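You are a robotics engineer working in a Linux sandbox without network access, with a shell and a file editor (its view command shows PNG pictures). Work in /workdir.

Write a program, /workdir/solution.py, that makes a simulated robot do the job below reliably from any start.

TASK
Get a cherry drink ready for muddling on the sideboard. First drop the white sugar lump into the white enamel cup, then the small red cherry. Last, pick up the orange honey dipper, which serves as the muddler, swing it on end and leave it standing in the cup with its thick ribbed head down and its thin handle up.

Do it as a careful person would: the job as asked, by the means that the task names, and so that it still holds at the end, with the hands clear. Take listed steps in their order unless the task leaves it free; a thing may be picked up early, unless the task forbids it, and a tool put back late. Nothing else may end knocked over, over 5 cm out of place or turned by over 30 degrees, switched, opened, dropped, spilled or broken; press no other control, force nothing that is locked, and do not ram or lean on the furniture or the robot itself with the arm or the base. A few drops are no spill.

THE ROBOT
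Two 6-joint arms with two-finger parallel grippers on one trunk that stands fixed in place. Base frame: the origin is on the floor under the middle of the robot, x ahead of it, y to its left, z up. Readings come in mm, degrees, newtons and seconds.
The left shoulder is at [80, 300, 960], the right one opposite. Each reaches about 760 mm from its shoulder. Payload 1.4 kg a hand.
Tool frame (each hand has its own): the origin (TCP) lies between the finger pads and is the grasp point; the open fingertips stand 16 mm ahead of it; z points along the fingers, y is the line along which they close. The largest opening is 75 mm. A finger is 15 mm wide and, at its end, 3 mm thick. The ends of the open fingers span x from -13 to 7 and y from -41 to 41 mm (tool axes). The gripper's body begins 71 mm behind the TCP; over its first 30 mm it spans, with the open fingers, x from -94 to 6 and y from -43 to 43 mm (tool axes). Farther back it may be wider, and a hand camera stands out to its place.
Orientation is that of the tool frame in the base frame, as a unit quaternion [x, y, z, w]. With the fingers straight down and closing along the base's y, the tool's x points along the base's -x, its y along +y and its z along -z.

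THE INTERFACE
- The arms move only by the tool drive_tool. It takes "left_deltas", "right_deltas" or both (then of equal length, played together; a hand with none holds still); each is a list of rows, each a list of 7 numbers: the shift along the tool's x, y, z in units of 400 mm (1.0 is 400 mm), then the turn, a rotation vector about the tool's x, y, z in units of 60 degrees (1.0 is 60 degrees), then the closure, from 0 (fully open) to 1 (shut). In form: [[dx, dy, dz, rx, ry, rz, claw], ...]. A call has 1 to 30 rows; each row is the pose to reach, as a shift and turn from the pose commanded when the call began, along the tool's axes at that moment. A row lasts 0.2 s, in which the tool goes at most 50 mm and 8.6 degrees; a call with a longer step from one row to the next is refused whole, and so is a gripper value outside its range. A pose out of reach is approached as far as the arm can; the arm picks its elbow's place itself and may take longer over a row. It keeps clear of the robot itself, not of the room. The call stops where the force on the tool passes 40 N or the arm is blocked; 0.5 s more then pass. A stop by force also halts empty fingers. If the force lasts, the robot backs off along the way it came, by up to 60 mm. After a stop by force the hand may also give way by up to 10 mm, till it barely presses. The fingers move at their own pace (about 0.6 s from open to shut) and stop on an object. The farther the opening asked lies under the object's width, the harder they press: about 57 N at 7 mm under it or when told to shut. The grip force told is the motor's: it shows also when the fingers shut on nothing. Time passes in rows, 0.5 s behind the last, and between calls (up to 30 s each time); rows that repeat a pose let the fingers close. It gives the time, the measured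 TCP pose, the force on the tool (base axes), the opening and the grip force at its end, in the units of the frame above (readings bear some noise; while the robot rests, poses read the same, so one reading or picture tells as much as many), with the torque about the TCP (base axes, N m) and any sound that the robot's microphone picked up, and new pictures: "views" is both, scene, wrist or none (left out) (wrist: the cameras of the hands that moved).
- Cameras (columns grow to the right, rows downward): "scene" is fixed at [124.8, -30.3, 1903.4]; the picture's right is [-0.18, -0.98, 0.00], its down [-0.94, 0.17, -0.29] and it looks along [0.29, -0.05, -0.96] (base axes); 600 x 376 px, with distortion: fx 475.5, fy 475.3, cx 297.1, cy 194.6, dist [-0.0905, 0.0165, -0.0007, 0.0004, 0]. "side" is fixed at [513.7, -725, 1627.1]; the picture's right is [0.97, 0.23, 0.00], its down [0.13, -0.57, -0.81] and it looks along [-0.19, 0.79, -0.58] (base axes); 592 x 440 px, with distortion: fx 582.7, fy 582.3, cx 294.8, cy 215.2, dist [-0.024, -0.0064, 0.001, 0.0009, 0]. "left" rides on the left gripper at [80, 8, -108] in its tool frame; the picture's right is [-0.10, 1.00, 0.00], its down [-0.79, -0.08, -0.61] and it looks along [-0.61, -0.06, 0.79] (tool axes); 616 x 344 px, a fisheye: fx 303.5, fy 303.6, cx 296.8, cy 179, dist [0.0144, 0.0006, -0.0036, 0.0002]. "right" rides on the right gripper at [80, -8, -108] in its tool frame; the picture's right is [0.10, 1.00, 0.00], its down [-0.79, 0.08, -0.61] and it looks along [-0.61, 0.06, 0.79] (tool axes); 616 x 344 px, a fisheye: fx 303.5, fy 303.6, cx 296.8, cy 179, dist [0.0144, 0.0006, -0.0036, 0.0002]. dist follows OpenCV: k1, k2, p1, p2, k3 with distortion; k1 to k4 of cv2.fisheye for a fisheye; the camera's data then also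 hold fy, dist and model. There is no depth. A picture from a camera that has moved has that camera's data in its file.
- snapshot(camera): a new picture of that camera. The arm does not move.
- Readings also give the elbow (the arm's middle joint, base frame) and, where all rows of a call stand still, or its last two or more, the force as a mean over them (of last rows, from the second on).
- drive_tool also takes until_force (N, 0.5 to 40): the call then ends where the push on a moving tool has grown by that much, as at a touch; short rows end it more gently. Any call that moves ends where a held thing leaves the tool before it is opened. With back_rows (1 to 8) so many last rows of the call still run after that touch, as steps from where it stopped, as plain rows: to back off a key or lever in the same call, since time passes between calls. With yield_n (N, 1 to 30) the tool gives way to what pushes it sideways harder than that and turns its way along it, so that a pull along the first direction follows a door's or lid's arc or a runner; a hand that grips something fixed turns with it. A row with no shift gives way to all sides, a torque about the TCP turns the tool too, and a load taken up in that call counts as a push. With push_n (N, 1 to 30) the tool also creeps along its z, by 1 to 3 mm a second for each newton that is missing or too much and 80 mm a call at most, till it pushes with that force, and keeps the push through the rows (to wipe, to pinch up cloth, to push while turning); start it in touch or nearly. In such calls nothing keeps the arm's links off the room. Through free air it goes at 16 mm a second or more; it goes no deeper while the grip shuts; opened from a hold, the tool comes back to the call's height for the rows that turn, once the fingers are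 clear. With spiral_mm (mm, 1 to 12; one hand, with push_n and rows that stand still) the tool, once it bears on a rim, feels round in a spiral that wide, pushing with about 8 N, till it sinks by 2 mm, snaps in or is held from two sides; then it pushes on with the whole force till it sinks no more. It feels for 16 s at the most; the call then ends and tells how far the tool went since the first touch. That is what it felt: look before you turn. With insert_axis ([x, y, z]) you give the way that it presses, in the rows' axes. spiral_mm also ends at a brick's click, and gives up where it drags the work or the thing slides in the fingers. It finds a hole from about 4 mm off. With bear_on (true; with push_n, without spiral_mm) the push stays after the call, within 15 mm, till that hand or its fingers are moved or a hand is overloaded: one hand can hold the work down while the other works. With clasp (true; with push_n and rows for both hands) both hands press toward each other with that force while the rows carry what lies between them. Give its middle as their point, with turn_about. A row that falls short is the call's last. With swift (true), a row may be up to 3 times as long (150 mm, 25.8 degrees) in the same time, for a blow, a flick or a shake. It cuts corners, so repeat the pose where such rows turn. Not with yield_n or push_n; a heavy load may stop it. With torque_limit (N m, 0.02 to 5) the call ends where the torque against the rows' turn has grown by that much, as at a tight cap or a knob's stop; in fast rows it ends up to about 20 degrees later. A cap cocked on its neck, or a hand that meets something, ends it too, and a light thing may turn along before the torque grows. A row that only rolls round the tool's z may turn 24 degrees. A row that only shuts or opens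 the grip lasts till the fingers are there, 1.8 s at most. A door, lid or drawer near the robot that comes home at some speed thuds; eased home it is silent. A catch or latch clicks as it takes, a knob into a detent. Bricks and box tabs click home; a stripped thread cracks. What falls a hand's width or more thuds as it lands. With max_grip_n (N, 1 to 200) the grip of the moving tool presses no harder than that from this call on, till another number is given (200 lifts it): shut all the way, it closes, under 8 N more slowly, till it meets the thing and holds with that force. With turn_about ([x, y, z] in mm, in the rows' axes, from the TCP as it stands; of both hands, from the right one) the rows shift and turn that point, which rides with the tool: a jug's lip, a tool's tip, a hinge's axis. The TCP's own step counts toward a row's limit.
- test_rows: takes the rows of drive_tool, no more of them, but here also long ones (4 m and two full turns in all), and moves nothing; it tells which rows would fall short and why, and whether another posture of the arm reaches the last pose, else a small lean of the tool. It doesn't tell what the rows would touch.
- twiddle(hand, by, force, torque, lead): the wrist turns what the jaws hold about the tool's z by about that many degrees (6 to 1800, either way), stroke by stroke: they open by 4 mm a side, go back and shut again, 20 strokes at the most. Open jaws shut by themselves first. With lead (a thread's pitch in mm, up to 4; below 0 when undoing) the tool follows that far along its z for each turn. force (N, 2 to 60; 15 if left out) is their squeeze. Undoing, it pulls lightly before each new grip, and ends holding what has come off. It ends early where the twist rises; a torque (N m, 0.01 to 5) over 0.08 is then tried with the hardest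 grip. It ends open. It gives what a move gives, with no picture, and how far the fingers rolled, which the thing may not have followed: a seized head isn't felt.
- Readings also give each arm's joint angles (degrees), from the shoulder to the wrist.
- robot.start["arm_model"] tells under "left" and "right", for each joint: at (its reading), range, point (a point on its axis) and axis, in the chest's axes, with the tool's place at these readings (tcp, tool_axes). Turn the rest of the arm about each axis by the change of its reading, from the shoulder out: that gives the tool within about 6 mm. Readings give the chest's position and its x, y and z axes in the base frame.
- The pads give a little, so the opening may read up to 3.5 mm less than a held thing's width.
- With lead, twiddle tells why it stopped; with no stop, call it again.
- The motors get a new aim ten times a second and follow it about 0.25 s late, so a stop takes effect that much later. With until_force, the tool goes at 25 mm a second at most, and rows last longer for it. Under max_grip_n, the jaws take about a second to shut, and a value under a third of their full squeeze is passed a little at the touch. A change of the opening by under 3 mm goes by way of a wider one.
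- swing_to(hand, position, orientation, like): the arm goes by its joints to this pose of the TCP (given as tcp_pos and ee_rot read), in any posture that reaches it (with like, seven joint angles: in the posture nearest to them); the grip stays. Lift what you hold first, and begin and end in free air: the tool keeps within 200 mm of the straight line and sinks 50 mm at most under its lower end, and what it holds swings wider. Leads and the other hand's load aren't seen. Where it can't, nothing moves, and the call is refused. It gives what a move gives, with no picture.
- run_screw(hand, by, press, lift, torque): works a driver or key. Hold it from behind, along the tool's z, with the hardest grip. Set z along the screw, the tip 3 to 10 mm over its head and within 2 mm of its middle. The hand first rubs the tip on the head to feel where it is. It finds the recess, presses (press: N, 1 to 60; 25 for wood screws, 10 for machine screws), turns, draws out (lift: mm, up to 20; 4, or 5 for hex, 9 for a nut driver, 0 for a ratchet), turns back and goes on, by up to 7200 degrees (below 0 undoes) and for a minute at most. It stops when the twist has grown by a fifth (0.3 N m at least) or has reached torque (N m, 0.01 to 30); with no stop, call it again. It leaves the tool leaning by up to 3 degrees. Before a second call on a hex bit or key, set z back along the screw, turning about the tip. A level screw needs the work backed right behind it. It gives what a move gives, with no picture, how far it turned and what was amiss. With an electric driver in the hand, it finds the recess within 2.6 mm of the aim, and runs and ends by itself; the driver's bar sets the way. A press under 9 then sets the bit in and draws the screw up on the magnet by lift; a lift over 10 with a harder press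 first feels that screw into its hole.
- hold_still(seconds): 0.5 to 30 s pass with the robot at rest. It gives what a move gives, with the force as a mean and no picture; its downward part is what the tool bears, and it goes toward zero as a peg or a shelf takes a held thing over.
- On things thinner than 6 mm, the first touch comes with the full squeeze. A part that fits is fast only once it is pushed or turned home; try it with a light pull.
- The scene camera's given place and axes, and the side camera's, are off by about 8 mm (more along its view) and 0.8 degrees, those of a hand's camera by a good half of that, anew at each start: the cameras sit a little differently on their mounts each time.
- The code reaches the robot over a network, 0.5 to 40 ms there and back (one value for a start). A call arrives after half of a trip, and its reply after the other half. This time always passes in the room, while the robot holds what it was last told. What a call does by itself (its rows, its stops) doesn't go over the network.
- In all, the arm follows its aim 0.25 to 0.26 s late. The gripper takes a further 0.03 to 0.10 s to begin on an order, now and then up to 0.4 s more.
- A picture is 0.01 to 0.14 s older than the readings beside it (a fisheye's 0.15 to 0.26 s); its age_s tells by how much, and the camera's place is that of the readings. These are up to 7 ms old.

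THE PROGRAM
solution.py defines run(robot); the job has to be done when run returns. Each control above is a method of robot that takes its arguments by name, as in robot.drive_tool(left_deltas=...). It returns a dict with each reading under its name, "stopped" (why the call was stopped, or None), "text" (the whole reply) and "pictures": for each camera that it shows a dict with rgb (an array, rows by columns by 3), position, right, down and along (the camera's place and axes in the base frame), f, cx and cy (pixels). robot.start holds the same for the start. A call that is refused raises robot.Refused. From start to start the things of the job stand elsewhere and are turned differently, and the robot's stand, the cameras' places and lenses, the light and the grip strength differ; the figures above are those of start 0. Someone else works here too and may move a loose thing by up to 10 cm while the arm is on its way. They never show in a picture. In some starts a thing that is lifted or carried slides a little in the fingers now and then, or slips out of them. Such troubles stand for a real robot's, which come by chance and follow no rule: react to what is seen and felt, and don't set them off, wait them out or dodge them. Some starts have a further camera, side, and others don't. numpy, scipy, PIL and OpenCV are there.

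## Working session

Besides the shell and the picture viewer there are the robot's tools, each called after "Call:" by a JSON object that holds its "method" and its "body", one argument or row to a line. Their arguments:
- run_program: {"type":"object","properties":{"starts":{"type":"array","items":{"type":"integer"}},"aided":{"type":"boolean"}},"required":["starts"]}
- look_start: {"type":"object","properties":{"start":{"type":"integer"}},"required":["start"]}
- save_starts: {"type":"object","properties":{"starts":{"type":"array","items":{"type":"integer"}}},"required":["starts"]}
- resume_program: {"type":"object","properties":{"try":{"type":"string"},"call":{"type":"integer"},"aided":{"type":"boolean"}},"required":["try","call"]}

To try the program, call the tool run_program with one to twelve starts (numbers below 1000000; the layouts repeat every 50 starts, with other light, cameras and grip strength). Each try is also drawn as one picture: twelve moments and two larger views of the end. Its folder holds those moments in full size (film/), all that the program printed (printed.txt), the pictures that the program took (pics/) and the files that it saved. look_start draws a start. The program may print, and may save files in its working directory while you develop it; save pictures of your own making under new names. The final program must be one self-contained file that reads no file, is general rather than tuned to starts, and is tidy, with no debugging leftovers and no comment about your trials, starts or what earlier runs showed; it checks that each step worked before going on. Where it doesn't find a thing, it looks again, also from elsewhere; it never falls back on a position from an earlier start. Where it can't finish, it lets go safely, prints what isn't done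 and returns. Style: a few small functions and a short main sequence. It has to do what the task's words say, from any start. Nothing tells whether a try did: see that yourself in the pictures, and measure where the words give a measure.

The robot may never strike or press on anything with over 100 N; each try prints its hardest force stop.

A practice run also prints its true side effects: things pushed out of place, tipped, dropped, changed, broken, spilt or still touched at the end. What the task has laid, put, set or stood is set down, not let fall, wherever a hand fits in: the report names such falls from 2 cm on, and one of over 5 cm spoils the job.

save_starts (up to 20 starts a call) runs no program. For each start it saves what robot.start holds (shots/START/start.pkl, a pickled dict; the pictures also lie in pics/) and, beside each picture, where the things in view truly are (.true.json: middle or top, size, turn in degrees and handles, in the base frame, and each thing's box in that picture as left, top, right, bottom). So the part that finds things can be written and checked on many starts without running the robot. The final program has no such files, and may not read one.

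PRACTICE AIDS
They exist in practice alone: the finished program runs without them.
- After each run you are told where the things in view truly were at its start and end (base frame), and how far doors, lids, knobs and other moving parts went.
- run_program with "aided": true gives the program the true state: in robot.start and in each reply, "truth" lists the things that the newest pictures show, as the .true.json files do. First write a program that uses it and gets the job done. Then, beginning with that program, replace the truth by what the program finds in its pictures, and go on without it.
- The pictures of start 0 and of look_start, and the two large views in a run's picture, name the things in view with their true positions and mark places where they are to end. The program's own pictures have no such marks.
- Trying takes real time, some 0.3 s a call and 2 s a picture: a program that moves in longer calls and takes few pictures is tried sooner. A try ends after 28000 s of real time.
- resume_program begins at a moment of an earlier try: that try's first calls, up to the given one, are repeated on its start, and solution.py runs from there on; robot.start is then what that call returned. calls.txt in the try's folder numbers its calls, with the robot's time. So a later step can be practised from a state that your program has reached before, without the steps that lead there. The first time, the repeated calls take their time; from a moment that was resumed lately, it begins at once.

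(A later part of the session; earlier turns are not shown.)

```bash
cd /workdir && ls -la . dev runs
```

```text
.:
total 40
drwxr-xr-x  7 agent agent 4096 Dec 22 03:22 .
drwxr-xr-x 22 root  root  4096 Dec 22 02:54 ..
drwxr-xr-x  2 agent agent 4096 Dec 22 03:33 dev
drwxr-xr-x  2 agent agent 4096 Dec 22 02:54 pics
drwxr-xr-x  8 agent agent 4096 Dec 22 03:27 runs
drwxr-xr-x 42 agent agent 4096 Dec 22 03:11 shots
-rw-r--r--  1 agent agent 4405 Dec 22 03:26 solution.py
drwxr-xr-x  3 agent agent 4096 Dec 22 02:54 start0

dev:
total 51844
drwxr-xr-x 2 agent agent     4096 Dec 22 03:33 .
drwxr-xr-x 7 agent agent     4096 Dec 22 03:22 ..
-rw-r--r-- 1 agent agent   228321 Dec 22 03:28 a.jpg
-rw-r--r-- 1 agent agent 49972598 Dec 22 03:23 an1.pkl
-rw-r--r-- 1 agent agent     1628 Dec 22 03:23 an1.py
-rw-r--r-- 1 agent agent     3718 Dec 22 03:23 an2.py
-rw-r--r-- 1 agent agent      795 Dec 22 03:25 an3.py
-rw-r--r-- 1 agent agent     1099 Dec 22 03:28 an4.py
-rw-r--r-- 1 agent agent     1523 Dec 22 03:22 col.py
-rw-r--r-- 1 agent agent     1395 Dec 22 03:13 e1.py
-rw-r--r-- 1 agent agent     1085 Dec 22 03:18 e2.py
-rw-r--r-- 1 agent agent     1148 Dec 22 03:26 e3.py
-rw-r--r-- 1 agent agent     4388 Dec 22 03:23 fit0.py
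-rw-r--r-- 1 agent agent     3257 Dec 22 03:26 lib0.py
-rw-r--r-- 1 agent agent   813718 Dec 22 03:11 m0.jpg
-rw-r--r-- 1 agent agent   823155 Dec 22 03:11 m12.jpg
-rw-r--r-- 1 agent agent   829535 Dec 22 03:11 m24.jpg
-rw-r--r-- 1 agent agent   322077 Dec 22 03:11 m36.jpg
-rw-r--r-- 1 agent agent     1131 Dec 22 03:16 mont.py
-rw-r--r-- 1 agent agent     6834 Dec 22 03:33 p1_geo.py
-rw-r--r-- 1 agent agent     9294 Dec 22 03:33 p2_see.py
-rw-r--r-- 1 agent agent      712 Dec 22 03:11 summ.py
-rw-r--r-- 1 agent agent      820 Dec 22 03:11 summ2.py
-rw-r--r-- 1 agent agent     1679 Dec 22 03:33 t_det.py

runs:
total 32
drwxr-xr-x 8 agent agent 4096 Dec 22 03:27 .
drwxr-xr-x 7 agent agent 4096 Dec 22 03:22 ..
drwxr-xr-x 4 agent agent 4096 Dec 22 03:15 003_start0
drwxr-xr-x 4 agent agent 4096 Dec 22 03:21 004_start10
drwxr-xr-x 4 agent agent 4096 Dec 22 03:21 004_start2
drwxr-xr-x 4 agent agent 4096 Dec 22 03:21 004_start27
drwxr-xr-x 4 agent agent 4096 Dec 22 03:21 004_start5
drwxr-xr-x 4 agent agent 4096 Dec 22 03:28 005_start10
```

```bash
cd /workdir && cat dev/p1_geo.py
```

```text
"""Drop the sugar lump and the cherry into the cup, then stand the honey dipper in it, head down.

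Units are mm, degrees and newtons. A pose is a 4x4 matrix in the base frame, and most
functions take whole arrays of poses. The arms and cameras are not quite where they are
read, so a Kalman filter learns their errors along with the places of the things.
"""
from collections import namedtuple

import cv2
import numpy as np
from scipy.ndimage import gaussian_filter1d, map_coordinates
from scipy.optimize import least_squares
from scipy.spatial.transform import Rotation

SUGAR, CHERRY, CUP, DIPPER = "sugar lump", "cherry", "cup", "honey dipper"
HANDS = ("left", "right")
SIDE = {"left": 1, "right": -1}
UP = np.array([0.0, 0.0, 1.0])
TABLE, FLOOR, RIM = 890.0, 897.0, 960.0  # heights of the sideboard and of the cup's floor and rim
WORK_AREA = np.array([[290.0, -450.0], [880.0, 450.0]])


# ---------------------------------------------------------------- poses and kinematics

def shift(x=0.0, y=0.0, z=0.0):
    xyz = np.stack(np.broadcast_arrays(x, y, z), -1)
    pose = np.tile(np.eye(4), xyz.shape[:-1] + (1, 1))
    pose[..., :3, 3] = xyz
    return pose


def turn(axis, degrees):
    a = np.radians(degrees)
    i, j = {"x": (1, 2), "y": (2, 0), "z": (0, 1)}[axis]
    pose = np.tile(np.eye(4), np.shape(a) + (1, 1))
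    pose[..., i, i] = pose[..., j, j] = np.cos(a)
    pose[..., j, i], pose[..., i, j] = np.sin(a), -np.sin(a)
    return pose


def placed(pose, position):
    """The pose's orientation at another position."""
    out = shift(*np.moveaxis(np.asarray(position, float), -1, 0)) @ pose
    out[..., :3, 3] = position
    return out


def nudged(pose, change):
    """The pose shifted by change[:3] and turned about its origin by the rotation vector change[3:]."""
    out = pose.copy()
    out[:3, :3] = Rotation.from_rotvec(change[3:], degrees=True).as_matrix() @ pose[:3, :3]
    out[:3, 3] += change[:3]
    return out


def difference(start, end):
    """The change that nudges one pose into another."""
    spin = Rotation.from_matrix(end[:3, :3] @ start[:3, :3].T).as_rotvec(degrees=True)
    return np.r_[end[:3, 3] - start[:3, 3], spin]


def apply(pose, points):
    return np.asarray(points, float) @ np.swapaxes(pose[..., :3, :3], -1, -2) + pose[..., None, :3, 3]


def grid(*axes):
    return [a.ravel() for a in np.meshgrid(*axes, indexing="ij")]


def heading(vector):
    return np.degrees(np.arctan2(vector[..., 1], vector[..., 0]))


def wrapped(degrees, period=360):
    return (degrees + period / 2) % period - period / 2


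def attitude(yaw, tilt, bank=0.0):
    """A hand facing `yaw`, its fingers swung forward from straight down by `tilt`."""
    return turn("z", yaw) @ turn("x", bank) @ turn("y", 180 - np.asarray(tilt))


UPPER_ARM, FOREARM, WRIST = 264.0, 252.3, 74.0
WRIST_TO_TCP = shift(44, 0, 166)
JOINT_RANGE = np.array([[-100, -60, 4, -74, -88, -118], [100, 110, 161, 101.7, 88, 118]])


def arm_base(hand):
    return np.array([60.0, 300.0 * SIDE[hand], 960.0])


def pose_at(hand, joints):
    base, shoulder, elbow, pitch, yaw, roll = np.moveaxis(joints, -1, 0)
    return (shift(*arm_base(hand)) @ turn("z", base) @ shift(20) @ turn("y", shoulder) @ shift(z=UPPER_ARM)
            @ turn("y", elbow) @ shift(z=FOREARM) @ turn("y", pitch) @ shift(z=WRIST)
            @ turn("x", yaw) @ turn("z", roll) @ WRIST_TO_TCP)


def joints_for(hand, pose):
    """Joint angles for a pose. Beyond reach, the elbow comes out straight."""
    wrist = shift(*-arm_base(hand)) @ pose @ np.linalg.inv(WRIST_TO_TCP)
    base = heading(wrist[..., :3, 3])
    w = turn("z", -base) @ wrist
    pitch = np.arctan2(w[..., 0, 2], w[..., 2, 2]) % (2 * np.pi)
    out, up = w[..., 0, 3] - 20 - WRIST * np.sin(pitch), w[..., 2, 3] - WRIST * np.cos(pitch)
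    elbow = np.arccos(np.clip((out**2 + up**2 - UPPER_ARM**2 - FOREARM**2) / (2 * UPPER_ARM * FOREARM), -1, 1))
    shoulder = np.arctan2(out, up) - np.arctan2(FOREARM * np.sin(elbow), UPPER_ARM + FOREARM * np.cos(elbow))
    yaw, roll = -np.arcsin(np.clip(w[..., 1, 2], -1, 1)), np.arctan2(w[..., 1, 0], w[..., 1, 1])
    return np.degrees(np.stack([np.radians(base), shoulder, elbow, pitch - shoulder - elbow, yaw, roll], -1))


# ---------------------------------------------------------------- shapes

def rings(*sections):
    """Points on ellipses round the z axis, each given as (radius in x, radius in y, z)."""
    a = np.radians(np.arange(0, 360, 12))
    return np.vstack([np.c_[rx * np.cos(a), ry * np.sin(a), np.full(len(a), z)] for rx, ry, z in sections])


def box(xs, ys, zs):
    return np.stack(grid(xs, ys, zs), -1).astype(float)


def chain(*corners, step=7):
    """Points along the lines from corner to corner."""
    corners = np.array(corners, float)
    return np.vstack([np.linspace(a, b, int(np.linalg.norm(b - a) / step) + 2) for a, b in zip(corners, corners[1:])])


HEAD, HANDLE = 26.0, 74.0  # from the middle of the dipper's head to the head's faces, and to the handle's end
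SHAPES = {  # convex parts
    SUGAR: [box([-9, 9], [-13.5, 13.5], [-6, 6])],
    CHERRY: [rings(*[(11.2 * np.cos(a), 11.2 * np.cos(a), 10.5 * np.sin(a)) for a in np.linspace(-1.4, 1.4, 13)])],
    CUP: [rings((32, 32, -35), (39.7, 39.7, 35))],
    DIPPER: [rings((16.4, 14, -HEAD), (16.4, 14, HEAD)), rings((4.8, 4.8, HEAD), (4.8, 4.8, HANDLE))],
}
POSTURES = {  # the ways a thing can rest on the sideboard
    SUGAR: [turn("z", a) @ lie for lie in (np.eye(4), turn("y", 90), turn("x", 90)) for a in range(0, 180, 15)],
    CHERRY: [np.eye(4)],
    CUP: [np.eye(4)],
    DIPPER: [turn("z", a) @ turn("y", 90) for a in range(0, 360, 10)],
}


def resting_height(name, pose):
    return TABLE - np.min(SHAPES[name][0] @ pose[2, :3])


def finger(side, opening):
    """Points along the edges of one finger, in the tool frame."""
    pad = chain((6, 0, -68), (6, 0, 16), (-5, 0, 16), (-58, 0, -36), (-97, 0, -52), (-97, 0, -68))
    back = chain((6, 26, -68), (6, 26, -55), (6, 7, -3), (6, 3, 16), (-5, 3, 16), (-58, 12, -40), (-97, 20, -55))
    return (np.vstack([pad, back]) + [0, opening / 2, 0]) * [1, side, 1]


PALM = box(np.linspace(-94, 6, 7), np.linspace(-45, 45, 7), [-69, -100])
CAMERA_MOUNT = {hand: np.array([80.0, 8.0 * SIDE[hand], -108.0]) for hand in HANDS}
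FINGERTIP = np.array([5.5, 1.7, 15.5])  # the corner that a hand's camera sees outermost, from the pad's plane


def hand_points(hand, opening):
    """Points all over a hand, its camera and its wrist, in the tool frame."""
    camera = apply(shift(*CAMERA_MOUNT[hand]) @ turn("y", -37.5), box([-12, 12], [-13, 13], [-24, 0]))
    rod = chain(camera.mean(0), (-15, 0, -120), step=12)
    wrist = rings((32, 32, -130), (45, 45, -170), (55, 55, -240))[::3] + [-44, 0, 0]
    return np.vstack([finger(1, opening), finger(-1, opening), PALM, camera, rod, wrist])
```

```bash
cd /workdir && cat dev/p2_see.py && cat dev/t_det.py && cat dev/mont.py
```

```text
# ---------------------------------------------------------------- pictures

Sighting = namedtuple("Sighting", "pose spread support")


class View:
    """A picture, with the pose its camera truly had and a mask of what the robot hides."""

    def __init__(self, picture, pose):
        self.pose, self.fisheye = pose, picture["model"] == "fisheye"
        self.matrix = np.array([[picture["f"], 0, picture["cx"]], [0, picture["fy"], picture["cy"]], [0, 0, 1.0]])
        self.dist = np.array(picture["dist"], float)
        self.rgb = picture["rgb"].astype(np.float32)
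        self.hidden = np.zeros(self.rgb.shape[:2], np.uint8)
        r, g, b = cv2.split(np.log(cv2.GaussianBlur(self.rgb, (0, 0), 0.7) + 4))
        self.wood = (r - g > 0.36) & (r > 3.3)
        pale, red = 1.4 * g - r, r + b - 2 * g
        self.likeness = {SUGAR: pale, CUP: pale, CHERRY: red, DIPPER: 0.3 * g - red}

    def pixels(self, points):
        local = apply(np.linalg.inv(self.pose), points)
        local[..., 2] = np.maximum(local[..., 2], 0.4 * np.hypot(local[..., 0], local[..., 1]) + 1e-6)
        lens = cv2.fisheye if self.fisheye else cv2
        uv = lens.projectPoints(local.reshape(-1, 1, 3), np.zeros(3), np.zeros(3), self.matrix, self.dist)[0]
        return uv.reshape(local.shape[:-1] + (2,))

    def rays(self, uv):
        lens = cv2.fisheye if self.fisheye else cv2
        flat = lens.undistortPoints(np.reshape(uv, (-1, 1, 2)).astype(float), self.matrix, self.dist)[:, 0]
        rays = np.c_[flat, np.ones(len(flat))] @ self.pose[:3, :3].T
        return rays / np.linalg.norm(rays, axis=1, keepdims=True)

    def at_height(self, uv, z):
        rays = self.rays(uv)
        return self.pose[:3, 3] + rays * (z - self.pose[2, 3]) / np.minimum(rays[:, 2:], -1e-6)

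    def hide(self, points):
        hull = cv2.convexHull(self.pixels(points).round().astype(np.int32))
        cv2.fillConvexPoly(self.hidden, hull, 1)
        cv2.polylines(self.hidden, [hull], True, 1, 7)

    def shows(self, uv):
        return sample(1 - self.hidden, uv, 0) > 0


def sample(image, uv, order=1):
    return map_coordinates(image, [uv[..., 1], uv[..., 0]], order=order, mode="nearest" if order else "constant")


def outline(view, name, pose):
    """Points on a thing's silhouette: in its own frame, in the picture, and their outward normals."""
    parts = [view.pixels(apply(pose, part)).astype(np.float32) for part in SHAPES[name]]
    hulls = [cv2.convexHull(uv, returnPoints=False)[:, 0] for uv in parts]
    rows = []
    for part, uv, hull in zip(SHAPES[name], parts, hulls):
        loop = np.r_[hull, hull[0]]
        sides = np.diff(uv[loop], axis=0)
        along = np.r_[0, np.cumsum(np.linalg.norm(sides, axis=1) + 1e-6)]
        stops = np.linspace(0, along[-1], int(np.clip(along[-1] / 2.5, 20, 70)), endpoint=False)
        points = np.stack([np.interp(stops, along, column) for column in part[loop].T], -1)
        sides = (sides / np.diff(along)[:, None])[np.searchsorted(along, stops, "right") - 1]
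        others = [u[h] for u, h in zip(parts, hulls) if u is not uv]
        for point, pixel, side in zip(points, view.pixels(apply(pose, points)), sides):
            if all(cv2.pointPolygonTest(other, tuple(pixel), True) < -1 for other in others):
                rows.append([*point, *pixel, side[1], -side[0]])
    return np.split(np.reshape(rows, (-1, 7)), [3, 5], axis=1)


def slide(view, name, pose, radius):
    """Slide a silhouette over the picture to where it stands out most; gives that contrast and pose."""
    _, uv, normals = outline(view, name, pose)
    steps = np.linspace(-radius, radius, 2 * int(np.clip(radius / 2, 3, 25)) + 1)
    shifts = np.stack(grid(steps, steps), -1)
    spots, across = uv + shifts[:, None], normals * np.clip(np.ptp(uv, axis=0).max() / 20, 1.5, 4)
    fall = sample(view.likeness[name], spots - across) - sample(view.likeness[name], spots + across)
    contrast = (np.clip(fall, -0.6, 0.6) * view.shows(spots)).mean(1)
    ray = view.rays(view.pixels([pose[:3, 3]]) + shifts[contrast.argmax()])[0]
    return contrast.max(), placed(pose, view.pose[:3, 3] + ray * np.linalg.norm(pose[:3, 3] - view.pose[:3, 3]))


def edges(view, name, uv, normals, reach):
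    """The thing's edge along each normal, and whether there is one."""
    offsets = np.arange(-reach - 2.5, reach + 2.6, 0.5)
    lines = uv[:, None] + offsets[:, None] * normals[:, None]
    colours = np.stack([sample(channel, lines) for channel in cv2.split(view.rgb)], -1)
    slope = np.linalg.norm(gaussian_filter1d(colours, 1.6, axis=1, order=1), axis=2)[:, 4:-4]
    likeness = sample(view.likeness[name], lines)
    fall = np.clip(likeness[:, :-8] - likeness[:, 8:], 0, 0.6)
    best = (np.sqrt(slope) * fall).argmax(1)
    weights = slope * (abs(np.arange(slope.shape[1]) - best[:, None]) <= 3)
    weights = np.maximum(weights - weights.max(1, keepdims=True) / 2, 1e-9)
    found = uv + normals * (weights @ offsets[4:-4] / weights.sum(1))[:, None]
    return found, (fall[np.arange(len(uv)), best] > 0.2) & view.shows(found + 2 * normals)


def align(view, name, pose, freedom):
    """Fit a silhouette to the edges. Each row of `freedom` is a likely change of the pose."""
    x = np.zeros(len(freedom))
    for reach in (6, 3, 2):
        points, uv, normals = outline(view, name, nudged(pose, x @ freedom))
        found, good = edges(view, name, uv, normals, reach)
        if good.sum() < 10:
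            return None

        def misfit(x):
            moved = view.pixels(apply(nudged(pose, x @ freedom), points[good]))
            return np.r_[((moved - found[good]) * normals[good]).sum(1), x]

        fit = least_squares(misfit, x, loss="cauchy", f_scale=max(1, reach / 3), max_nfev=12)
        x = fit.x
    close = abs(fit.fun[:good.sum()]) < 1.2
    slopes = fit.jac[:good.sum()][close]
    spread = freedom[:, :3].T @ np.linalg.inv(slopes.T @ slopes * 8 / len(uv) + np.eye(len(x)) / 4) @ freedom[:, :3]
    return Sighting(nudged(pose, x @ freedom), spread + 0.3 * np.eye(3), close.sum() / max(view.shows(uv).sum(), len(uv) / 2))


def match(view, name, poses, radius):
    """The best fit of a thing that rests on the sideboard, begun near one of these poses."""
    pose = max((slide(view, name, pose, radius) for pose in poses), key=lambda result: result[0])[1]
    loose = 0.06 * np.linalg.norm(pose[:3, 3] - view.pose[:3, 3])
    freedom = np.diag([loose, loose, loose, 0, 0, 20.0 * (len(POSTURES[name]) > 1)])
    return align(view, name, pose, freedom[freedom.any(1)])


def blobs(view, name):
    """Places on the sideboard where a patch has about the colour and size of the thing."""
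    likeness, posture = view.likeness[name], POSTURES[name][0]
    plain = np.median(likeness[view.wood]) if view.wood.any() else 0.0
    places = []
    for level in (0.35, 0.55, 0.8):
        mask = (likeness > plain + level) & (view.hidden == 0)
        _, _, stats, centres = cv2.connectedComponentsWithStats(mask.astype(np.uint8))
        for area, place in zip(stats[1:, 4], view.at_height(centres, resting_height(name, posture))[1:]):
            if area < 8 or (place[:2] < WORK_AREA[0]).any() or (place[:2] > WORK_AREA[1]).any():
                continue
            shape = view.pixels(apply(placed(posture, place), SHAPES[name][0])).astype(np.float32)
            new = all(np.linalg.norm(place - other) > 8 for other in places)
            if new and 0.3 < area / (cv2.contourArea(cv2.convexHull(shape)) + 1) < 2.2:
                places.append(place)
    return places


def on_wood(view, name, pose):
    """The share of a thing's surroundings in the picture that is bare wood."""
    _, uv, normals = outline(view, name, pose)
    around = uv + normals * np.clip(np.ptp(uv, axis=0).max() / 4, 4, 12)
    return sample(view.wood.astype(np.uint8), around, 0).sum() / max(view.shows(around).sum(), 1)


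def detect(view, name):
    """Search the whole picture for a thing."""
    found = []
    for place in blobs(view, name):
        if on_wood(view, name, placed(POSTURES[name][0], place)) > 0.25:
            seen = match(view, name, [placed(posture, place) for posture in POSTURES[name]], 5)
            if seen and seen.support > 0.5:
                found.append((seen.support + on_wood(view, name, seen.pose), seen))
    return max(found, key=lambda pair: pair[0])[1] if found else None


def fingertip_offset(view, tips):
    """How far the camera must be shifted for these fingertips to lie where the picture has them."""
    green, seen = view.rgb[..., 1], []
    for u, v in view.pixels(tips):
        window = cv2.getRectSubPix(green, (81, 71), (u, v))
        window = cv2.resize(window, None, fx=4, fy=4, interpolation=cv2.INTER_CUBIC)
        dark, light = np.percentile(window, [3, 70])
        _, labels, stats, _ = cv2.connectedComponentsWithStats((window < (dark + light) / 2).astype(np.uint8))
        if light < 2 * dark or len(stats) < 2:
            return None
        rows, columns = np.nonzero(labels == 1 + stats[1:, 4].argmax())
        seen.append([u - 40.4 + columns[rows < rows.min() + 6].mean() / 4, v - 35.5 + rows.min() / 4])
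    fit = least_squares(lambda offset: (view.pixels(tips - offset) - seen).ravel(), np.zeros(3))
    return fit.x if abs(fit.fun).max() < 3 and np.linalg.norm(fit.x) < 25 else None

import sys,json,pickle,time; sys.path.insert(0,'/workdir/dev')
exec(open('/workdir/dev/p1_geo.py').read()+open('/workdir/dev/p2_see.py').read())
NM={'sugar lump':SUGAR,'cherry':CHERRY,'enamel cup':CUP,'honey dipper':DIPPER}
def campose(p):
    T=np.eye(4); T[:3,:3]=np.c_[p['right'],p['down'],p['along']]; T[:3,3]=p['position']; return T
def true_pose(t):
    n=NM[t['name']]; T=shift(*t['centre'])@turn('z',t['yaw'])
    return T@turn('y',90)@shift(z=HEAD-50) if n==DIPPER else T
if __name__=='__main__':
  t0=time.time(); stats={}
  for i in range(40):
    s=pickle.load(open(f'shots/{i}/start.pkl','rb'))
    for c in('scene','side'):
        p=s['pictures'][c]; v=View(p,campose(p))
        for t in json.load(open(f'shots/{i}/pics/000_{c}.true.json'))['things']:
            if t['name'] not in NM: continue
            n=NM[t['name']]; T=true_pose(t); seen=detect(v,n)
            if seen is None: print(i,c,n,'MISSED'); continue
            pos=v.at_height(v.pixels([seen.pose[:3,3]]),T[2,3])[0]; e=np.linalg.norm(pos-T[:3,3])
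            dy=wrapped(heading(seen.pose[:3,2])-t['yaw']) if n==DIPPER else wrapped(heading(seen.pose[:3,1])-t['yaw']-90,180) if n==SUGAR else 0
            rr=np.linalg.norm(seen.pose[:3,3]-v.pose[:3,3])/np.linalg.norm(T[:3,3]-v.pose[:3,3])
            flat=n!=SUGAR or abs(seen.pose[2,2])>.9
            stats.setdefault(n,[]).append((e,abs(dy),seen.support,rr,flat))
            if e>40 or abs(dy)>15: print(i,c,n,'err',e.round(),round(dy),seen.support.round(2),flat)
  np.set_printoptions(precision=2,suppress=True)
  for n,v in stats.items(): print(n,len(v),'\n',np.percentile(np.array(v,float),[0,10,50,90,100],0))
  print(time.time()-t0)
import sys,cv2,numpy as np,os
def mont(files,out,cols=3,size=None,rot=True,labels=None):
    ims=[]
    for k,f in enumerate(files):
        im=cv2.imread(f) if isinstance(f,str) else f.copy()
        if isinstance(f,str) and rot and ('left' in f or 'right' in f): im=np.ascontiguousarray(im[::-1,::-1])
        if size is None: size=(im.shape[1],im.shape[0])
        s=min(size[0]/im.shape[1],size[1]/im.shape[0]); im=cv2.resize(im,None,fx=s,fy=s,interpolation=cv2.INTER_AREA if s<1 else cv2.INTER_CUBIC)
        c=np.zeros((size[1],size[0],3),np.uint8); c[:im.shape[0],:im.shape[1]]=im[:size[1],:size[0]]
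        lab=labels[k] if labels else (os.path.basename(f)[:-4] if isinstance(f,str) else str(k))
        cv2.putText(c,lab,(3,14),0,.5,(0,255,0),1); ims.append(c)
    while len(ims)%cols: ims.append(np.zeros_like(ims[0]))
    cv2.imwrite(out,np.vstack([np.hstack(ims[r:r+cols]) for r in range(0,len(ims),cols)]),[cv2.IMWRITE_JPEG_QUALITY,90])
if __name__=='__main__':
    d=sys.argv[1]; import glob
    fs=[glob.glob(f'{d}/pics/{int(a):03d}_*.png')[0] for a in sys.argv[2:]]
    mont(fs,'/workdir/dev/a.jpg',size=(616,344))
```

View /workdir/start0/pics/000_side.png

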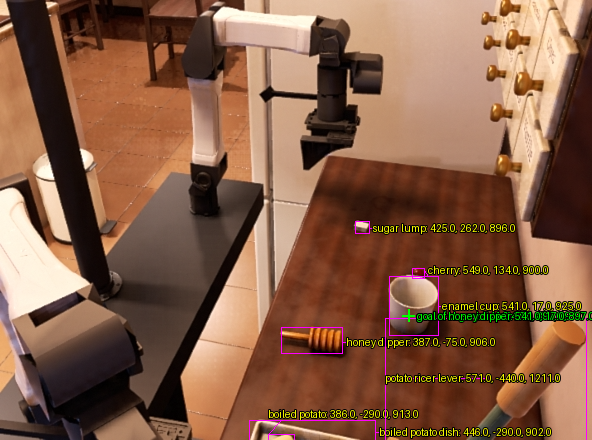

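```bash
cd /workdir && cat dev/lib0.py dev/e1.py dev/e3.py; ls runs/003_start0/pics | head -60; cat shots/0/pics/000_scene.true.json
```

```text
import numpy as np, cv2, pickle
from scipy.spatial.transform import Rotation as Rot, Slerp
BASE={'left':np.array([60.,300,960]),'right':np.array([60.,-300,960])}
def orient(yaw,tilt):
    return (Rot.from_euler('z',yaw,degrees=True)*Rot.from_euler('y',180-tilt,degrees=True)).as_matrix()
def ik(hand,p,R):
    w=p+R@np.array([-44.,0,-166])-BASE[hand]
    az=np.arctan2(w[1],w[0]); e=np.array([np.cos(az),np.sin(az),0]); n=np.array([-e[1],e[0],0])
    z=R[:,2]; side=np.arcsin(np.clip(z@n,-1,1)); pitch=np.arctan2(z@e,z[2])%(2*np.pi)
    u=e*np.sin(pitch)+np.array([0,0,np.cos(pitch)])
    x0=np.cross(n,u); y0=np.cross(z,x0)
    roll=np.arctan2(R[:,0]@y0,R[:,0]@x0)
    a=(w-74*u)@e-20; b=(w-74*u)[2]; d=np.hypot(a,b)
    c=(d*d-264**2-252.3**2)/(2*264*252.3)
    if abs(c)>1: return None
    el=np.arccos(c); sh=np.arctan2(a,b)-np.arctan2(252.3*np.sin(el),264+252.3*np.cos(el))
    q=np.degrees([az,sh,el,0,side,roll]); q[2]+=13.73; q[3]=np.degrees(pitch)-q[1]-q[2]
    return q
def rays(pic,uv):
    K=np.array([[pic['f'],0,pic['cx']],[0,pic['fy'],pic['cy']],[0,0,1.]]); uv=np.asarray(uv,float).reshape(-1,1,2)
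    D=np.asarray(pic['dist'],float)
    n=(cv2.fisheye.undistortPoints(uv,K,D) if pic['model']=='fisheye' else cv2.undistortPoints(uv,K,D)).reshape(-1,2)
    v=np.c_[n,np.ones(len(n))]@np.array([pic['right'],pic['down'],pic['along']])
    return v/np.linalg.norm(v,axis=1,keepdims=True)
def project(pic,P):
    c=(np.asarray(P,float)-pic['position'])@np.array([pic['right'],pic['down'],pic['along']]).T
    x,y,z=c[...,0],c[...,1],c[...,2]; k=pic['dist']
    if pic['model']=='fisheye':
        r=np.hypot(x,y)+1e-9; t=np.arctan2(r,z); s=t*(1+k[0]*t**2+k[1]*t**4+k[2]*t**6+k[3]*t**8)/r
        a,b=x*s,y*s
    else:
        x,y=x/z,y/z; r=x*x+y*y; s=1+k[0]*r+k[1]*r*r+k[4]*r**3
        a=x*s+2*k[2]*x*y+k[3]*(r+2*x*x); b=y*s+k[2]*(r+2*y*y)+2*k[3]*x*y
    return np.stack([pic['cx']+pic['f']*a,pic['cy']+pic['fy']*b],-1)
def pose(r,h):
    return np.array(r[h+'_tcp_pos'],float),Rot.from_quat(r[h+'_ee_rot']).as_matrix()
class Rig:
    def __init__(s,robot):
        s.robot=robot; s.r=robot.start; s.log=[('start',robot.start)]; s.grip={'left':0,'right':0}
        s.cmd={h:pose(s.r,h) for h in BASE}
    def rows(s,h,p0,R0,p,R,step=30,turn=6):
        d=R0.T@(p-p0); rv=Rot.from_matrix(R0.T@R).as_rotvec(degrees=True)
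        n=int(max(1,np.ceil(np.linalg.norm(d)/step),np.ceil(np.linalg.norm(rv)/turn)))
        n=min(n,30)
        return [[*map(float,d*k/n/400),*map(float,rv*k/n/60),float(s.grip[h])] for k in range(1,n+1)]
    def go(s,h,p,R,tag='',closed=False,step=30,**kw):
        p=np.array(p,float)
        p0,R0=pose(s.r,h) if closed else s.cmd[h]
        s.r=s.robot.drive_tool(**{h+'_deltas':s.rows(h,p0,R0,p,R,step)},**kw)
        pc,Rc=s.cmd[h]
        s.cmd[h]=(pc+Rc@R0.T@(p-p0),Rc@R0.T@R)
        pm,Rm=pose(s.r,h)
        if 0: print(tag,h,'t',s.r['time_s'],'err',np.round(pm-p,1),np.round(Rot.from_matrix(Rm@R.T).as_rotvec(degrees=True),1),'F',s.r[h+'_ft_force'],'w',s.r[h+'_gripper_width'],'stop',s.r['stopped'])
        s.log.append((tag,s.r)); return s.r
    def snap(s,cam,tag=''):
        r=s.robot.snapshot(camera=cam); s.log.append((tag,r)); return r
    def save(s):
        pickle.dump(s.log,open('log.pkl','wb'))
def run(robot):
    g=Rig(robot); T={t['name']:t for t in robot.start['truth']} if isinstance(robot.start['truth'],list) else robot.start['truth']
    print(type(robot.start['truth']), list(T))
    S,C,U,D=[np.array(T[n]['centre']) for n in('sugar lump','cherry','enamel cup','honey dipper')]
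    def az(h,p): return np.degrees(np.arctan2(p[1]-BASE[h][1],p[0]-BASE[h][0]))
    def over(h,p,back,z,t,tag,yaw=None,n=0):
        a=az(h,p) if yaw is None else yaw
        q=np.array([p[0]-back*np.cos(np.radians(a)),p[1]-back*np.sin(np.radians(a)),z])
        print('ik',ik(h,q,orient(a,t)))
        g.go(h,q,orient(a,t),tag,views='wrist' if n==0 else 'none')
        for k in range(n): g.go(h,q,orient(a,t),tag+'+',closed=True,views='wrist' if k==n-1 else 'none')
    h='left'
    over(h,S,30,980,10,'s1')
    over(h,S,10,935,10,'s2',n=3)
    over(h,C,80,990,20,'c1')
    over(h,C,30,935,30,'c2',n=3)
    over(h,C,80,1010,20,'c3')
    over(h,U,70,1020,20,'u1')
    over(h,U,20,1000,35,'u2',n=2)
    g.snap('side');g.snap('scene')
    over(h,D,70,1010,10,'d1')
    over(h,D,50,950,20,'d2')
    over(h,D,50,925,40,'d3',n=2)
    g.snap('side');g.snap('scene')
    over(h,D,70,1010,10,'d1')
    g.go(h,[400,250,1000],orient(0,10),'home')
    for c in (.3,.6,1):
        g.grip[h]=c
        g.go(h,[400,250,1000],orient(0,10),'grip',views='wrist')
    g.snap('side')
    print(g.r['text'])
    g.save()
def run(robot):
    g=Rig(robot)
    for h in BASE:
        p,R=pose(g.r,h); g.go(h,[p[0],p[1],max(p[2],1020)],R,'up')
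    g.go('right',[380,-250,1060],orient(0,55),'a')
    g.go('right',[380,-250,1060],orient(0,55),'calR',views='wrist')
    g.go('left',[430,250,1060],orient(0,55),'a')
    for c in (0,.5,.9):
        g.grip['left']=c
        g.go('left',[430,250,1060],orient(0,55),'a')
        g.go('left',[430,250,1060],orient(0,55),'calL',views='wrist')
    g.grip['left']=1
    print(ik('left',np.array([470,-60,1040]),orient(-80,50)),ik('right',np.array([370,-80,1080]),orient(15,52)))
    g.go('left',[470,-60,1040],orient(-80,50),'a')
    g.go('right',[370,-100,1080],orient(15,52),'a')
    g.go('right',[370,-100,1080],orient(15,52),'v',views='wrist')
    g.go('right',[370,-60,1100],orient(15,52),'a')
    g.go('right',[370,-60,1100],orient(15,52),'v',views='wrist')
    g.go('right',[330,-200,1080],orient(15,52),'a'); g.grip['left']=.6
    g.go('left',[450,0,1040],orient(-30,50),'a')
    g.go('right',[400,-150,1080],orient(60,52),'a')
    g.go('right',[400,-150,1080],orient(60,52),'v',views='wrist')
    g.snap('side')
    g.save()
000_left.json
000_left.png
000_right.json
000_right.png
000_scene.json
000_scene.png
000_side.json
000_side.png
001_left.json
001_left.png
005_left.json
005_left.png
006_left.json
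006_left.png
011_left.json
011_left.png
012_left.json
012_left.png
013_left.json
013_left.png
017_left.json
017_left.png
018_side.json
018_side.png
019_scene.json
019_scene.png
020_left.json
020_left.png
021_left.json
021_left.png
025_left.json
025_left.png
026_side.json
026_side.png
027_scene.json
027_scene.png
028_left.json
028_left.png
030_left.json
030_left.png
032_left.json
032_left.png
033_left.json
033_left.png
034_side.json
034_side.png
{"time_s": 0.0, "things": [{"name": "sugar lump", "centre": [425.0, 262.0, 896.0], "size": [18.0, 27.0, 12.0], "yaw": -97.0, "tilt": 0, "foot_top_z": [890.0, 902.0], "box": [137, 216, 147, 230]}, {"name": "enamel cup", "centre": [541.0, 17.0, 925.0], "size": [80.0, 78.0, 70.0], "yaw": -95.0, "tilt": 0, "foot_top_z": [890.0, 960.0], "box": [222, 125, 259, 168]}, {"name": "cherry", "centre": [549.0, 134.0, 900.0], "size": [23.0, 23.0, 21.0], "yaw": -142.0, "tilt": 14, "foot_top_z": [886.0, 914.0], "box": [187, 154, 196, 164]}, {"name": "honey dipper", "centre": [387.0, -75.0, 906.0], "size": [100.0, 28.0, 33.0], "yaw": -177.0, "tilt": 0, "foot_top_z": [890.0, 923.0], "box": [284, 185, 305, 232]}, {"name": "boiled potato", "centre": [386.0, -290.0, 913.0], "size": [56.0, 44.0, 36.0], "yaw": 72.0, "tilt": 0, "foot_top_z": [895.0, 931.0], "box": [383, 181, 407, 201]}, {"name": "ricer saucer", "centre": [463.0, -440.0, 910.0], "size": [104.0, 101.0, 16.0], "yaw": -90.0, "tilt": 0, "foot_top_z": [902.0, 918.0], "box": [428, 127, 473, 167]}, {"name": "potato ricer", "centre": [479.0, -440.0, 983.0], "size": [150.0, 195.0, 187.0], "yaw": -90.0, "tilt": 0, "foot_top_z": [890.0, 1077.0], "box": [403, 69, 494, 189]}, {"name": "left sideboard drawer", "centre": [438.0, 270.0, 774.0], "handles": [[292.0, 270.0, 790.0]], "moves": "slides", "axis":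 [-1.0, 0.0, 0.0], "now": 0.0, "shut_open": [0.0, 256.0], "box": [59, 259, 271, 303]}, {"name": "boiled potato", "centre": [446.0, -290.0, 913.0], "size": [56.0, 44.0, 36.0], "yaw": 99.0, "tilt": 0, "foot_top_z": [895.0, 931.0], "box": [376, 155, 400, 175]}, {"name": "boiled potato dish", "centre": [446.0, -290.0, 902.0], "size": [85.0, 200.0, 25.0], "yaw": -90.0, "tilt": 0, "foot_top_z": [890.0, 915.0], "box": [358, 121, 417, 213]}, {"name": "boiled potato", "centre": [506.0, -290.0, 913.0], "size": [56.0, 44.0, 36.0], "yaw": 81.0, "tilt": 0, "foot_top_z": [895.0, 931.0], "box": [369, 132, 394, 151]}, {"name": "potato ricer lever", "centre": [571.0, -440.0, 1211.0], "handles": [[611.0, -440.0, 1324.0]], "moves": "turns", "axis": [0.0, 1.0, 0.0], "pivot": [551.0, -440.0, 1065.0], "now": 98.0, "shut_open": [0.0, 98.0], "box": [454, -5, 500, 84]}, {"name": "right sideboard drawer", "centre": [438.0, -270.0, 774.0], "handles": [[292.0, -270.0, 790.0]], "moves": "slides", "axis": [-1.0, 0.0, 0.0], "now": 0.0, "shut_open": [0.0, 256.0], "box": [275, 218, 481, 260]}]}
```

```bash
cd /workdir && python3 dev/mont.py runs/003_start0 1 5 6 11 12 13 17 20 21 25 28 30
```

```text
(no output)
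```

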